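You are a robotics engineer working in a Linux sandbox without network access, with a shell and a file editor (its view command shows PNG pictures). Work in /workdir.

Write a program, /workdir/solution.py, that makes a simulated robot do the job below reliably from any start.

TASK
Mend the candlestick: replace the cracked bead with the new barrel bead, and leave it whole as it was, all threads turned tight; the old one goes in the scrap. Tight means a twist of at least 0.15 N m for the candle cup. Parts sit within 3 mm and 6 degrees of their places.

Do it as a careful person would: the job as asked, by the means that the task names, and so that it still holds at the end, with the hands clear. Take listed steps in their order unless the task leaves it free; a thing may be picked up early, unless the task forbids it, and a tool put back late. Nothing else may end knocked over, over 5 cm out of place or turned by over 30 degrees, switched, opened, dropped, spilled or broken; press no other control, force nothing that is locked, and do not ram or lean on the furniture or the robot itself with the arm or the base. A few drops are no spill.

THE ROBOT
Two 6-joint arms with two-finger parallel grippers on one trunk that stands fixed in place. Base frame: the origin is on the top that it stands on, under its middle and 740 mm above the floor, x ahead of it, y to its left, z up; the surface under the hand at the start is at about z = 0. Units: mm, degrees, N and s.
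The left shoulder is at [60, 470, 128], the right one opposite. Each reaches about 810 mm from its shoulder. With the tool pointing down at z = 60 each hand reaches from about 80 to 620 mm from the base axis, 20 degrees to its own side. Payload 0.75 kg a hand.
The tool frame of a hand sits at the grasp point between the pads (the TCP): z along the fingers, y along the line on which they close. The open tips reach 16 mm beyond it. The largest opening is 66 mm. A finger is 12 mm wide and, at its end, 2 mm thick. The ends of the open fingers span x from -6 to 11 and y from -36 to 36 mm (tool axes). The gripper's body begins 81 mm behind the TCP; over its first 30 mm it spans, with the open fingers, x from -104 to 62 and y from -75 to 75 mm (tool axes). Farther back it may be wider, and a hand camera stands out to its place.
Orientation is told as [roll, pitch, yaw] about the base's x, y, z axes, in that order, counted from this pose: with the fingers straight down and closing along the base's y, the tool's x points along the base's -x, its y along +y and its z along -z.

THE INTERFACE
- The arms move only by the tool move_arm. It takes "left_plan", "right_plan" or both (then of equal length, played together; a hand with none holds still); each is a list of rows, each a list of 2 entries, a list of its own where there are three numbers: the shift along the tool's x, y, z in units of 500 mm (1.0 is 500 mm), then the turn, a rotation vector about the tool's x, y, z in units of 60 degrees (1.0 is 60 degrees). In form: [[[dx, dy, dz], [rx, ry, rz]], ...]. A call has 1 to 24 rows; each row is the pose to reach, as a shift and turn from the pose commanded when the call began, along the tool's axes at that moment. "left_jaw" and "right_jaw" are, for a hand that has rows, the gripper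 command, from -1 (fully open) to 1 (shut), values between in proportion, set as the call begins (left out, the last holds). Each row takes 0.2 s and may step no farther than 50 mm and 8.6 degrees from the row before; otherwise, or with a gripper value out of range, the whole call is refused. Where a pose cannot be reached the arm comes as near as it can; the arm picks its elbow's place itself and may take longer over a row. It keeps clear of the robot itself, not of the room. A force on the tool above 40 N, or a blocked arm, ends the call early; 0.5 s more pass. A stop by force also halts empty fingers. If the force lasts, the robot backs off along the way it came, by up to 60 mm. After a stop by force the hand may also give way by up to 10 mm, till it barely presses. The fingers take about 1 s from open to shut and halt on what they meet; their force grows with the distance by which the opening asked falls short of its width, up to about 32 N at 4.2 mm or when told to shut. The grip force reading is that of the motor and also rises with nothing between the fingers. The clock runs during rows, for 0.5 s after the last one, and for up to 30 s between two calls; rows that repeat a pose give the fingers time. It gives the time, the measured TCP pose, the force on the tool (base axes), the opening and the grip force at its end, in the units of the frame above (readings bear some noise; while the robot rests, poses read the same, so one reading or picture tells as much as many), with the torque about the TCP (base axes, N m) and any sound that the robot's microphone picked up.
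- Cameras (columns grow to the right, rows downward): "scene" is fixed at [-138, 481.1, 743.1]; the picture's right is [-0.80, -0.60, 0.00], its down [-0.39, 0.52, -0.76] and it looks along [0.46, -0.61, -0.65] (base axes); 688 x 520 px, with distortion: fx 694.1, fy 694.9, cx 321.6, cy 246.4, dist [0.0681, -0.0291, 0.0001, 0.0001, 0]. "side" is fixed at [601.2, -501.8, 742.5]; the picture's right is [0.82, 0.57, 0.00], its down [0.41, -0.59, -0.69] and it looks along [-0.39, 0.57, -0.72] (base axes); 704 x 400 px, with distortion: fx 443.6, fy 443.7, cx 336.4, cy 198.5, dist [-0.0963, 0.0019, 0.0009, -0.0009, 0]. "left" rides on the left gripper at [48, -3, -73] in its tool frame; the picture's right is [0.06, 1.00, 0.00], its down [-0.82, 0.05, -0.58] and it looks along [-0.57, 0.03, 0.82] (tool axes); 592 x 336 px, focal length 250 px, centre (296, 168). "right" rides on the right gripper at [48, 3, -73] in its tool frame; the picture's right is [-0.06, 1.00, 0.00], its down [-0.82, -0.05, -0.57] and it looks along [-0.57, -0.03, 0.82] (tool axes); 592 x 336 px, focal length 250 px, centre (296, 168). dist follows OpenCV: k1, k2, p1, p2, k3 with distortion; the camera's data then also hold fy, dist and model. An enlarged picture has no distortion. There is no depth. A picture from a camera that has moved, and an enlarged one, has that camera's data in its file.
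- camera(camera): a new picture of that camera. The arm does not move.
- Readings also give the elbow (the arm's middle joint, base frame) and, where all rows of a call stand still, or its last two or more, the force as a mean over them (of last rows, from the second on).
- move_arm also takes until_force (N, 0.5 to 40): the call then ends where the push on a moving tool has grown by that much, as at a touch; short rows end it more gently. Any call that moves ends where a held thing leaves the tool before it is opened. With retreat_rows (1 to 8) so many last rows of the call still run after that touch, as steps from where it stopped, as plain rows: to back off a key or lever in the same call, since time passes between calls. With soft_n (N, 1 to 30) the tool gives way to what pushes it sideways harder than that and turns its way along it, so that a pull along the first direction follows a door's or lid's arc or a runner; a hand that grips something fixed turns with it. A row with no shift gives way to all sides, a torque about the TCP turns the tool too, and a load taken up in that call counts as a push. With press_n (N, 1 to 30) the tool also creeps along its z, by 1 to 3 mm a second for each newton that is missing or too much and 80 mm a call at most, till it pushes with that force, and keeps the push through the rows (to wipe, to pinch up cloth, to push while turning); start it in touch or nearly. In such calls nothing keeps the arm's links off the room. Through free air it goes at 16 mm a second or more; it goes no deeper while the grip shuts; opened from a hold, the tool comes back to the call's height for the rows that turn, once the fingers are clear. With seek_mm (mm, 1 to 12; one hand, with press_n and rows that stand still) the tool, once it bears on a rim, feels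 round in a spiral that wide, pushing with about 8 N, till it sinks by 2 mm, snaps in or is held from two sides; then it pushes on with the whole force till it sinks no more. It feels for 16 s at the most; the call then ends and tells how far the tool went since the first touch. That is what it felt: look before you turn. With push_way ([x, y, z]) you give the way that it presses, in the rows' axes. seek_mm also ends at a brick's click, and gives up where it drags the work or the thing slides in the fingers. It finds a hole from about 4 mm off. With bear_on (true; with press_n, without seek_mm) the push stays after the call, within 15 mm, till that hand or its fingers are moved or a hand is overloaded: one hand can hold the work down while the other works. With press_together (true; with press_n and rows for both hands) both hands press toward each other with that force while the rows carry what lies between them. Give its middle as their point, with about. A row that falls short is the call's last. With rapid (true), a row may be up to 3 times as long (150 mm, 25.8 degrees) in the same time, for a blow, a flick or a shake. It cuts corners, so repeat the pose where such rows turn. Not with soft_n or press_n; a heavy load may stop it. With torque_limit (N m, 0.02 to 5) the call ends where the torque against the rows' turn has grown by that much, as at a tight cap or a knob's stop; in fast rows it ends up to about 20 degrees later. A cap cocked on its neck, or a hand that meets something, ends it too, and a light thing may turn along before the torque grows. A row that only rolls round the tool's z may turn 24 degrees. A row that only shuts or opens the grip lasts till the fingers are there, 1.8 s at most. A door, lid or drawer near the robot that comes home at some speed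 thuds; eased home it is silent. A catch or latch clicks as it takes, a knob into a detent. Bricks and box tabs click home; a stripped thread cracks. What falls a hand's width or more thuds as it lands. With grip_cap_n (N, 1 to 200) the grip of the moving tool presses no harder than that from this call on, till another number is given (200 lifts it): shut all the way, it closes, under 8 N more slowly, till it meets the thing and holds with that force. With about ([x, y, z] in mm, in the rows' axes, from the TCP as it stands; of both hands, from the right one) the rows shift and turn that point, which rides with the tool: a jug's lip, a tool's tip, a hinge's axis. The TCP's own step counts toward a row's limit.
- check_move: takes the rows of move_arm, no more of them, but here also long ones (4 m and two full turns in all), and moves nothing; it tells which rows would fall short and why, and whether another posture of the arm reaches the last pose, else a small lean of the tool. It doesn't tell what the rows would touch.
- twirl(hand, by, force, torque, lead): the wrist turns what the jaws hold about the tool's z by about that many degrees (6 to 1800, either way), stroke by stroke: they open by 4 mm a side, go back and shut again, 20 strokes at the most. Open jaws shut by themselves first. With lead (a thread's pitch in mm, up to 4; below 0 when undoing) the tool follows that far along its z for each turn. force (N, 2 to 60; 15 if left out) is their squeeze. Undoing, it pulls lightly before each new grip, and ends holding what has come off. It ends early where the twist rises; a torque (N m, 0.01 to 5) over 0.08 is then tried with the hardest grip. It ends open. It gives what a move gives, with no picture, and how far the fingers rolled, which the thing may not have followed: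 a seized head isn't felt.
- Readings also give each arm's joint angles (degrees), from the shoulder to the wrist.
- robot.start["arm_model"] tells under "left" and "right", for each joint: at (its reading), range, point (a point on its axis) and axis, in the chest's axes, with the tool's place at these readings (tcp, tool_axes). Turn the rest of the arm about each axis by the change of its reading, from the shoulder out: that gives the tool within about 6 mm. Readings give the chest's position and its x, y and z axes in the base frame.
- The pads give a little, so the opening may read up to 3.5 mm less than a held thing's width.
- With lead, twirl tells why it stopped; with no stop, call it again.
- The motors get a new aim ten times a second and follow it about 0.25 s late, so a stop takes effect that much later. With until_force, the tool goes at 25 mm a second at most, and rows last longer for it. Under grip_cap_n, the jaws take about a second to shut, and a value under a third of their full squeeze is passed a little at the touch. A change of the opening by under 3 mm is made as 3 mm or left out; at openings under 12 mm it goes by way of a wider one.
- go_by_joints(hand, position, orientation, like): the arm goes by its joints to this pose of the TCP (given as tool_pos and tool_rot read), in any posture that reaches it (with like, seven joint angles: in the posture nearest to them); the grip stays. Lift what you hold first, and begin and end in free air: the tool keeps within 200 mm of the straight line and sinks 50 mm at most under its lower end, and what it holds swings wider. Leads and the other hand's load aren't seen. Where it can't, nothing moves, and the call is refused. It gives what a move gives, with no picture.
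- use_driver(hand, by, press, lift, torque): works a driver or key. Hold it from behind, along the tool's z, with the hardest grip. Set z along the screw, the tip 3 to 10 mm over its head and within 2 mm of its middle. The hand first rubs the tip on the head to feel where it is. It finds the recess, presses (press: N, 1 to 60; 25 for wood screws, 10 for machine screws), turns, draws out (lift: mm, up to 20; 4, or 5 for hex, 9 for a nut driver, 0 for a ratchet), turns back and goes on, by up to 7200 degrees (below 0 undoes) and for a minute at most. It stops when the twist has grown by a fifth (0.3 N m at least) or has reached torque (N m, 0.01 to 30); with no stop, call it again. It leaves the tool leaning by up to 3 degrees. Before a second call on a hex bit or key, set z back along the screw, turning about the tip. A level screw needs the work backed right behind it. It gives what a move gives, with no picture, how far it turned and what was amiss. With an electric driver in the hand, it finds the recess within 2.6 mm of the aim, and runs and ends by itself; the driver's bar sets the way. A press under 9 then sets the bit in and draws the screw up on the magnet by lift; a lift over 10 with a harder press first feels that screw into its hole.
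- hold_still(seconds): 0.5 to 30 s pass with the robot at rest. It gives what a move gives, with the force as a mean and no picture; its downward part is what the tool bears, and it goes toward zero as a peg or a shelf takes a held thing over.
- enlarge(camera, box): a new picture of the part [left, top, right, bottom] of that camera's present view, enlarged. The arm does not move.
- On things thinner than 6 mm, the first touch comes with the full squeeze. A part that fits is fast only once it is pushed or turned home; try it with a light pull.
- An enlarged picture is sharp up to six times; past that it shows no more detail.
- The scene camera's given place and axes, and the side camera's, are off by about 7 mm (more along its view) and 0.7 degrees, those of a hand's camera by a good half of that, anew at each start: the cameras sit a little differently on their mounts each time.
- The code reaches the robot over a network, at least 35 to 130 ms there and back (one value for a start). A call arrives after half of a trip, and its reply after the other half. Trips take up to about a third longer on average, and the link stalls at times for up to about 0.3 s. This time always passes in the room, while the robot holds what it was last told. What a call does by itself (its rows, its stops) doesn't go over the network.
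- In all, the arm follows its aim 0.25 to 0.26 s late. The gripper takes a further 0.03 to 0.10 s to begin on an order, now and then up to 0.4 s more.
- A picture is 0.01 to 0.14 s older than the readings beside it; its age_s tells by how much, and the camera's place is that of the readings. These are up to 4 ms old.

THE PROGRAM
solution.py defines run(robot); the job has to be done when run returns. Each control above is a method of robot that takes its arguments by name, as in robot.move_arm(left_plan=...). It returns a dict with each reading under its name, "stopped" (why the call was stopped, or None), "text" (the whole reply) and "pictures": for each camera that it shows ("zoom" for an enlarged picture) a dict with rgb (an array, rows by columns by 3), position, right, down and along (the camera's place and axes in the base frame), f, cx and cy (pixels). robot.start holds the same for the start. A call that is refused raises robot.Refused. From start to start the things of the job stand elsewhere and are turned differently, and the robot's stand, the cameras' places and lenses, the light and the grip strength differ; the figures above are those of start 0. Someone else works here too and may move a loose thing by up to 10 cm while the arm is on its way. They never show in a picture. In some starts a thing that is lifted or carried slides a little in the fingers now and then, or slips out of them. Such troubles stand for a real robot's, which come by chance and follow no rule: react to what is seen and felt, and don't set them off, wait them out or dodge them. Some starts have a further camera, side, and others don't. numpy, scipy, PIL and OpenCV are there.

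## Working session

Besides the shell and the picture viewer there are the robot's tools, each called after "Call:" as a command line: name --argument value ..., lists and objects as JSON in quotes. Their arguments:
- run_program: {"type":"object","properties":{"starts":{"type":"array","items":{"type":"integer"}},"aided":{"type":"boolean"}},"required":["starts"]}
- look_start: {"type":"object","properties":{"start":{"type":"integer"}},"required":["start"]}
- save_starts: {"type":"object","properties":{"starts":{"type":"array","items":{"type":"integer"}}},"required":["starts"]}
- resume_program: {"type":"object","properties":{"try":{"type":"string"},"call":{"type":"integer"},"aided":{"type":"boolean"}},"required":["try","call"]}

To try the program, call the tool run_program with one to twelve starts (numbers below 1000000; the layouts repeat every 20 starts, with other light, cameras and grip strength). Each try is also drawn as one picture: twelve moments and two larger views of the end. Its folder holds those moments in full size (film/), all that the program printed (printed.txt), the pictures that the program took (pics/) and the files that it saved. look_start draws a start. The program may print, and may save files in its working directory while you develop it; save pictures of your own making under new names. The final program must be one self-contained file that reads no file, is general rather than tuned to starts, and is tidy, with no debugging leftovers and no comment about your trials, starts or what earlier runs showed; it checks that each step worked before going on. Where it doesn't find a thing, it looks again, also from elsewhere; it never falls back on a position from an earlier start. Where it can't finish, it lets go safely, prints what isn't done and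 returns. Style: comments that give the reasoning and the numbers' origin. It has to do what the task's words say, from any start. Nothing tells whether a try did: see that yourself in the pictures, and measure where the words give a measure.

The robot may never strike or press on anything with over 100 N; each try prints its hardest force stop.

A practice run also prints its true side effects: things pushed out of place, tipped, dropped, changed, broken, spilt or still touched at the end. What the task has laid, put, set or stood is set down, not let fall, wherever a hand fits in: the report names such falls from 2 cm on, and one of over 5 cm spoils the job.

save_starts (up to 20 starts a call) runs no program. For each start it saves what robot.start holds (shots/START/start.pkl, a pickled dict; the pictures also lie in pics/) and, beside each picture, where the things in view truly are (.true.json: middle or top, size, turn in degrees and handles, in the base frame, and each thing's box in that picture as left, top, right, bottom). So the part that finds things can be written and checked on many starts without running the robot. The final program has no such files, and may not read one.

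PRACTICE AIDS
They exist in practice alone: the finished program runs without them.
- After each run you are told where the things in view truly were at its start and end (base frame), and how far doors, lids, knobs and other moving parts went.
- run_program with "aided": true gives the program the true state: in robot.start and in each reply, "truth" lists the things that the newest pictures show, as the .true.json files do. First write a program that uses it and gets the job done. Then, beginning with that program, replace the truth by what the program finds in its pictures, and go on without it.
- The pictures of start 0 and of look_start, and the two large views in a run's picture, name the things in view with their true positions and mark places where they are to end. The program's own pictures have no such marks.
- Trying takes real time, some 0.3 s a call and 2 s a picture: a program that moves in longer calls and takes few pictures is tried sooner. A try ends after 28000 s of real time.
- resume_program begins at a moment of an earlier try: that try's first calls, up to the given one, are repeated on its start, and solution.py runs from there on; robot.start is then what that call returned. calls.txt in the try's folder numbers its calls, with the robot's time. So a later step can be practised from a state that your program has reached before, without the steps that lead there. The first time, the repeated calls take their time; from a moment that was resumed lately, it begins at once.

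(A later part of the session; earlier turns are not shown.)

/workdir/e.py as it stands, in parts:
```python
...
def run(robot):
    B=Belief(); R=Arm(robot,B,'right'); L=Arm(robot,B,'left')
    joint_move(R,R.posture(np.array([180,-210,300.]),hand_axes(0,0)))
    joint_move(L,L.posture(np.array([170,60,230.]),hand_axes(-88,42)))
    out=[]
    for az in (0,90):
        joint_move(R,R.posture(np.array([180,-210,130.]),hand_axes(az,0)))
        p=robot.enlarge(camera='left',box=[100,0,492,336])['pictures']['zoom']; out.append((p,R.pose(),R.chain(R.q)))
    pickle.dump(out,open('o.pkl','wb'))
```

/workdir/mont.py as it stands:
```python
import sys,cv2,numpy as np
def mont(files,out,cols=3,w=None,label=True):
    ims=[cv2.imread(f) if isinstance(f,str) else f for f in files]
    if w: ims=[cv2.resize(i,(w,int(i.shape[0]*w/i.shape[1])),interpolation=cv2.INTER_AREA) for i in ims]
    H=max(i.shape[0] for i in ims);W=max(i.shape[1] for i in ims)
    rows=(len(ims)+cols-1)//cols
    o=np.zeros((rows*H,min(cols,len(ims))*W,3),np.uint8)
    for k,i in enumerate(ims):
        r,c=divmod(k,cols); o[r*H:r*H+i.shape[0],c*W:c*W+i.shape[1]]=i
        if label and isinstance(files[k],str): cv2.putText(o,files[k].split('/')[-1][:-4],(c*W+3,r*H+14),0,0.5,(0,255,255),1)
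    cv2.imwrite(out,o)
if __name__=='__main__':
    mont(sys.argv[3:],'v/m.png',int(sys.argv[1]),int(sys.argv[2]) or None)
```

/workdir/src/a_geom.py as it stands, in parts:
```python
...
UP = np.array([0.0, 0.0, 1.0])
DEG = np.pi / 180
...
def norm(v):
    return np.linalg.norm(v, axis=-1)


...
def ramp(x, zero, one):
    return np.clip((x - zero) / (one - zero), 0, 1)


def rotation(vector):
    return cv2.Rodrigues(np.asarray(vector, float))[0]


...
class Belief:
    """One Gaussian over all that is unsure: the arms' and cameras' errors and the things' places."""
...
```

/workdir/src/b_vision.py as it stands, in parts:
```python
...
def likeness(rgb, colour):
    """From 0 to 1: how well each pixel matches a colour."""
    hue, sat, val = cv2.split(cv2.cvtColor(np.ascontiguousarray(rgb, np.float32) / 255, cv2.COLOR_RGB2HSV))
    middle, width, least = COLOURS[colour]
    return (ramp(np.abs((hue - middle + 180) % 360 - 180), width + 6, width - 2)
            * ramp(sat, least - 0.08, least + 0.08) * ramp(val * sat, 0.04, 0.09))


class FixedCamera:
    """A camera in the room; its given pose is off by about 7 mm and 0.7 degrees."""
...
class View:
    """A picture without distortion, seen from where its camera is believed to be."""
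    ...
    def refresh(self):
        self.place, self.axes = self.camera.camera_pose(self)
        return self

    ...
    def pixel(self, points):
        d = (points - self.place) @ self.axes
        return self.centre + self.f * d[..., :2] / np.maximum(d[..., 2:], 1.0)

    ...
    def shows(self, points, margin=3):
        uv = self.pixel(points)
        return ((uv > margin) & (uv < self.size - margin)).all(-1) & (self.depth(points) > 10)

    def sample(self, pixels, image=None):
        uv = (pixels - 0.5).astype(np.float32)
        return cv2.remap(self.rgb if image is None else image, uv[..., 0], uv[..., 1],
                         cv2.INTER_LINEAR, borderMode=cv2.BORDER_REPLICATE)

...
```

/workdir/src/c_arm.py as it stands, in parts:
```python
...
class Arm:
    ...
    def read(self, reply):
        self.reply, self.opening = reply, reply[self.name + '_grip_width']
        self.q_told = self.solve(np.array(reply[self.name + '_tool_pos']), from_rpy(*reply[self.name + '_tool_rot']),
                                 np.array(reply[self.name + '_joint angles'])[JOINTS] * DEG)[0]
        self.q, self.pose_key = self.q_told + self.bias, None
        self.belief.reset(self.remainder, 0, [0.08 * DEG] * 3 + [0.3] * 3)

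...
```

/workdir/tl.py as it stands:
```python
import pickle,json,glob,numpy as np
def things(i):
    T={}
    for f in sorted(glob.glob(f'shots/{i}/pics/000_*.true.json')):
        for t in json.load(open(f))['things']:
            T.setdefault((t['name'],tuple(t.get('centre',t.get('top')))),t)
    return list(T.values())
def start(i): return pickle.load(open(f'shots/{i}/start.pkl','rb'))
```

View /workdir/v/m.png

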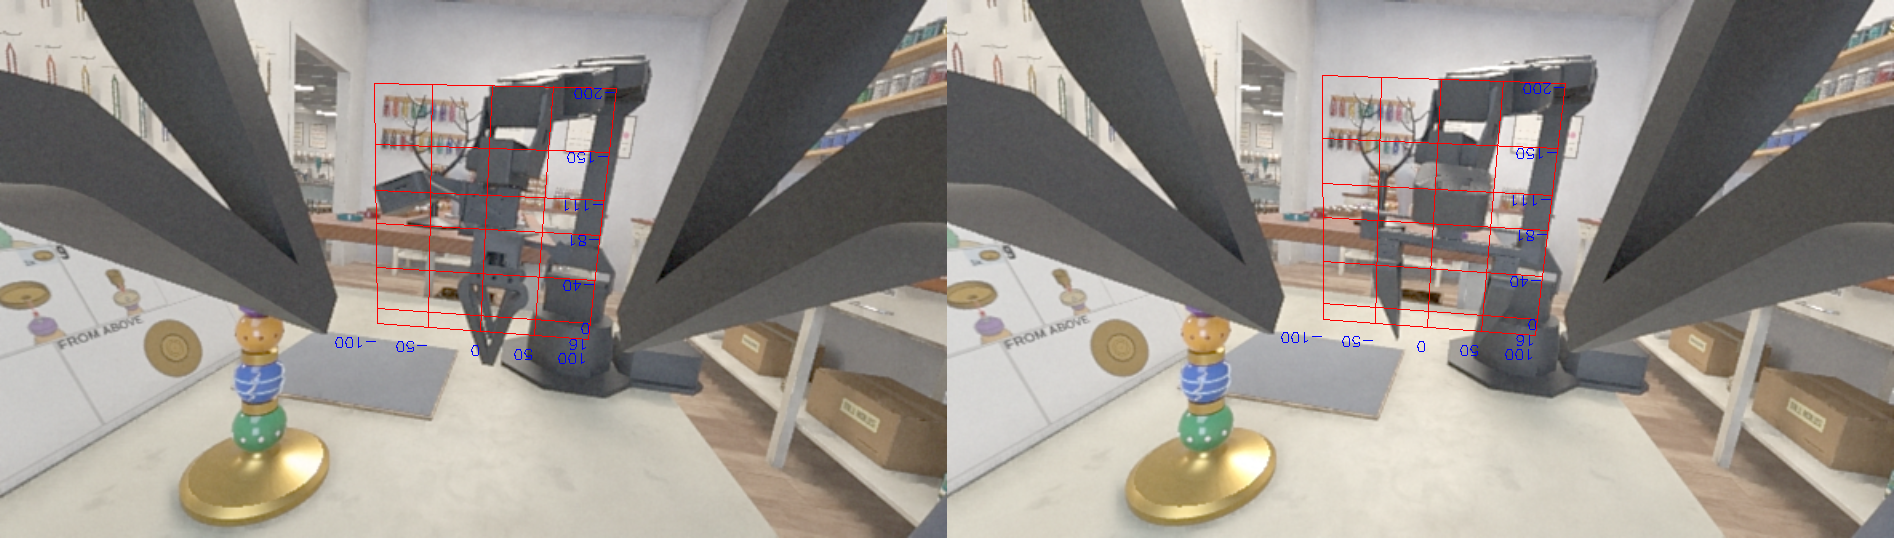

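```bash
cd /workdir && cat > src/b_wplan.py <<'EOF'


# A plan of the table top in front of the robot, in cells of 4 mm.
CELL = 4.0
PLAN = np.stack(np.meshgrid(np.arange(0, 640, CELL), np.arange(-600, 600, CELL), [0.0], indexing='ij'), -1)[:, :, 0]


def plan_view(view, z):
    """A picture laid out on the plan, as three maps from 0 to 1: bare table, dark board and red."""
    points = PLAN + z * UP
    seen = view.refresh().shows(points)
    rgb = view.sample(view.pixel(points)) + 4
    # Light and colour cast vary, so all is told against the table, which is pale and fills most of the plan.
    light = rgb.mean(2)
    middle = seen & (abs(PLAN[..., 0] - 280) < 180)
    if middle.sum() < 400:
        return np.zeros((3,) + seen.shape)
    ratio = rgb / np.median(rgb[middle & (light >= np.median(light[middle]))], 0)
    shade = ratio.mean(2)
    tint = (ratio - shade[..., None]) / shade[..., None]
    bare = ramp(shade, 0.62, 0.72) * ramp(norm(tint), 0.14, 0.08)
    dark = ramp(shade, 0.72, 0.62) * ramp(shade, 0.26, 0.34) * ramp(norm(tint), 0.4, 0.3) * ramp(tint[..., 2], 0.0, 0.05)
    return np.array([bare, dark, likeness(rgb, 'red')]) * seen


class Rectangle:
    """A flat thing on the table: the board or the tray."""

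    def __init__(self, size, top, shade):
        self.size, self.top, self.shade = np.array(size, float), top, shade
        self.middle = self.axes = None

    def find(self, views):
        """Matches its shape, with bare table around it, to some pictures. Tells whether it was found."""
        maps = np.max([plan_view(view, self.top * 0.6) for view in views], 0)
        inside, bare = maps[self.shade], maps[0]
        reach = int(norm(self.size) / 2 / CELL) + 7
        grid = np.moveaxis(np.mgrid[-reach:reach + 1, -reach:reach + 1], 0, -1) * CELL
        best = 0.62
        for yaw in np.arange(0, 180, 5.0):
            axes = rotation([0, 0, yaw * DEG])
            beyond = (abs(grid @ axes[:2, :2]) - self.size / 2).max(-1)
            body, around = beyond < 0, (beyond > 0) & (beyond < 20)
            score = (cv2.filter2D(inside, -1, body / body.sum() - around / around.sum(), borderType=cv2.BORDER_CONSTANT)
                     + cv2.filter2D(bare, -1, around / around.sum(), borderType=cv2.BORDER_CONSTANT) / 4) / 1.25
            if score.max() > best:
                best, self.middle, self.axes = score.max(), PLAN.reshape(-1, 3)[score.argmax()], axes
        note('rectangle', self.size, self.middle, best)
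        return best > 0.62

    def beyond(self, points):
        """How far points lie outside it, in plan; negative inside."""
        return (abs((points - self.middle) @ self.axes[:, :2]) - self.size / 2).max(-1)

    def rim(self):
        t = np.linspace(-0.5, 0.5, 13)
        edges = [np.c_[t, np.full(13, end)][:, ::way] for end in (-0.5, 0.5) for way in (1, -1)]
        return self.middle + (np.vstack(edges) * self.size) @ self.axes[:, :2].T + self.top * UP
EOF
cat > t12.py <<'EOF'
for f in ('a_geom','b_vision','b_wplan'): exec(open('src/%s.py'%f).read())
from tl import *
import time
np.set_printoptions(precision=2,suppress=True)
last=[0]
def note(k,*a): last[0]=a[-1]
ims=[]
for i in range(20):
    s=start(i); B=Belief(); T=things(i); o='%2d'%i
    V=[View(s['pictures'][n],FixedCamera(B,n)) for n in ('scene','side') if n in s['pictures']]
    for r,n in ((Rectangle((240,200),6,1),'bead board'),(Rectangle((110,90),22,2),'scrap tray')):
        t=[t for t in T if t['name']==n]
        for vs in (V[:1],V[1:]):
            ok=r.find(vs); o+=' | %d %.2f %s'%(ok,last[0],((r.middle-t[0]['centre'])[:2] if t else r.middle[:2]) if ok else '')
    print(o)
    ims.append(np.hstack([(np.moveaxis(plan_view(v,4),0,-1)*255).astype(np.uint8)[::-1,::-1] for v in V]))
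import mont; mont.mont(ims,'v/m.png',3)
EOF
time python3 t12.py
```

```text
 0 | 1 0.90 [-20.  15.] | 1 0.92 [ 0. -1.] | 1 0.72 [-21.   4.] | 0 0.62 
 1 | 1 0.86 [-10.   9.] | 1 0.83 [-6. -3.] | 0 0.62  | 1 0.83 [-3.  2.]
 2 | 1 0.80 [  8. -13.] | 0 0.62  | 1 0.71 [320.  36.] | 1 0.81 [312.  44.]
 3 | 1 0.80 [-10. -11.] | 0 0.62  | 0 0.62  | 0 0.62 
 4 | 1 0.90 [ 288. -360.] | 1 0.84 [ 292. -368.] | 1 0.75 [196.  96.] | 1 0.93 [184.  92.]
 5 | 1 0.66 [-26.  -7.] | 0 0.62  | 1 0.74 [-23.  -6.] | 1 0.70 [ 5. -2.]
 6 | 1 0.84 [-6. 25.] | 0 0.62  | 1 0.76 [304. 160.] | 1 0.75 [332. 156.]
 7 | 0 0.62  | 1 0.93 [-18.  -9.] | 1 0.81 [ -3. -24.] | 0 0.62 
 8 | 1 0.81 [ 10. -11.] | 1 0.87 [ 2. 17.] | 1 0.75 [248.  68.] | 1 0.89 [244.  96.]
 9 | 1 0.67 [4. 9.] | 1 0.67 [12. -7.] | 1 0.88 [7. 6.] | 0 0.62 
10 | 1 0.85 [ 352. -308.] | 1 0.81 [ 360. -356.] | 1 0.87 [412.  96.] | 1 0.90 [424.  64.]
11 | 0 0.62  | 1 0.94 [-6.  1.] | 1 0.73 [ 2. 19.] | 0 0.62 
12 | 1 0.97 [  2. -11.] | 1 0.64 [-2.  1.] | 1 0.73 [ 1. -6.] | 0 0.62 
13 | 1 0.70 [ 328. -288.] | 1 0.92 [ 352. -296.] | 1 0.71 [180.  76.] | 1 0.90 [196.  76.]
14 | 0 0.62  | 1 0.95 [-2.  5.] | 1 0.70 [ 6. -3.] | 1 0.83 [2. 1.]
15 | 1 0.89 [ 364. -376.] | 1 0.86 [ 352. -340.] | 1 0.80 [340.  96.] | 1 0.91 [328. 116.]
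16 | 1 0.85 [-4. 11.] | 1 0.99 [ 4. -9.] | 1 0.85 [192.  16.] | 1 0.91 [204.   8.]
17 | 1 0.83 [ 356. -376.] | 1 0.84 [ 352. -352.] | 0 0.62  | 1 0.91 [272.  28.]
18 | 1 0.65 [-6. -3.] | 0 0.62  | 0 0.62  | 1 0.72 [2. 3.]
19 | 1 0.98 [-4. 11.] | 0 0.62  | 1 0.72 [ 0. 25.] | 1 0.63 [ -8. -11.]
real	0m24.050s
user	0m23.939s
sys	0m0.269s
```

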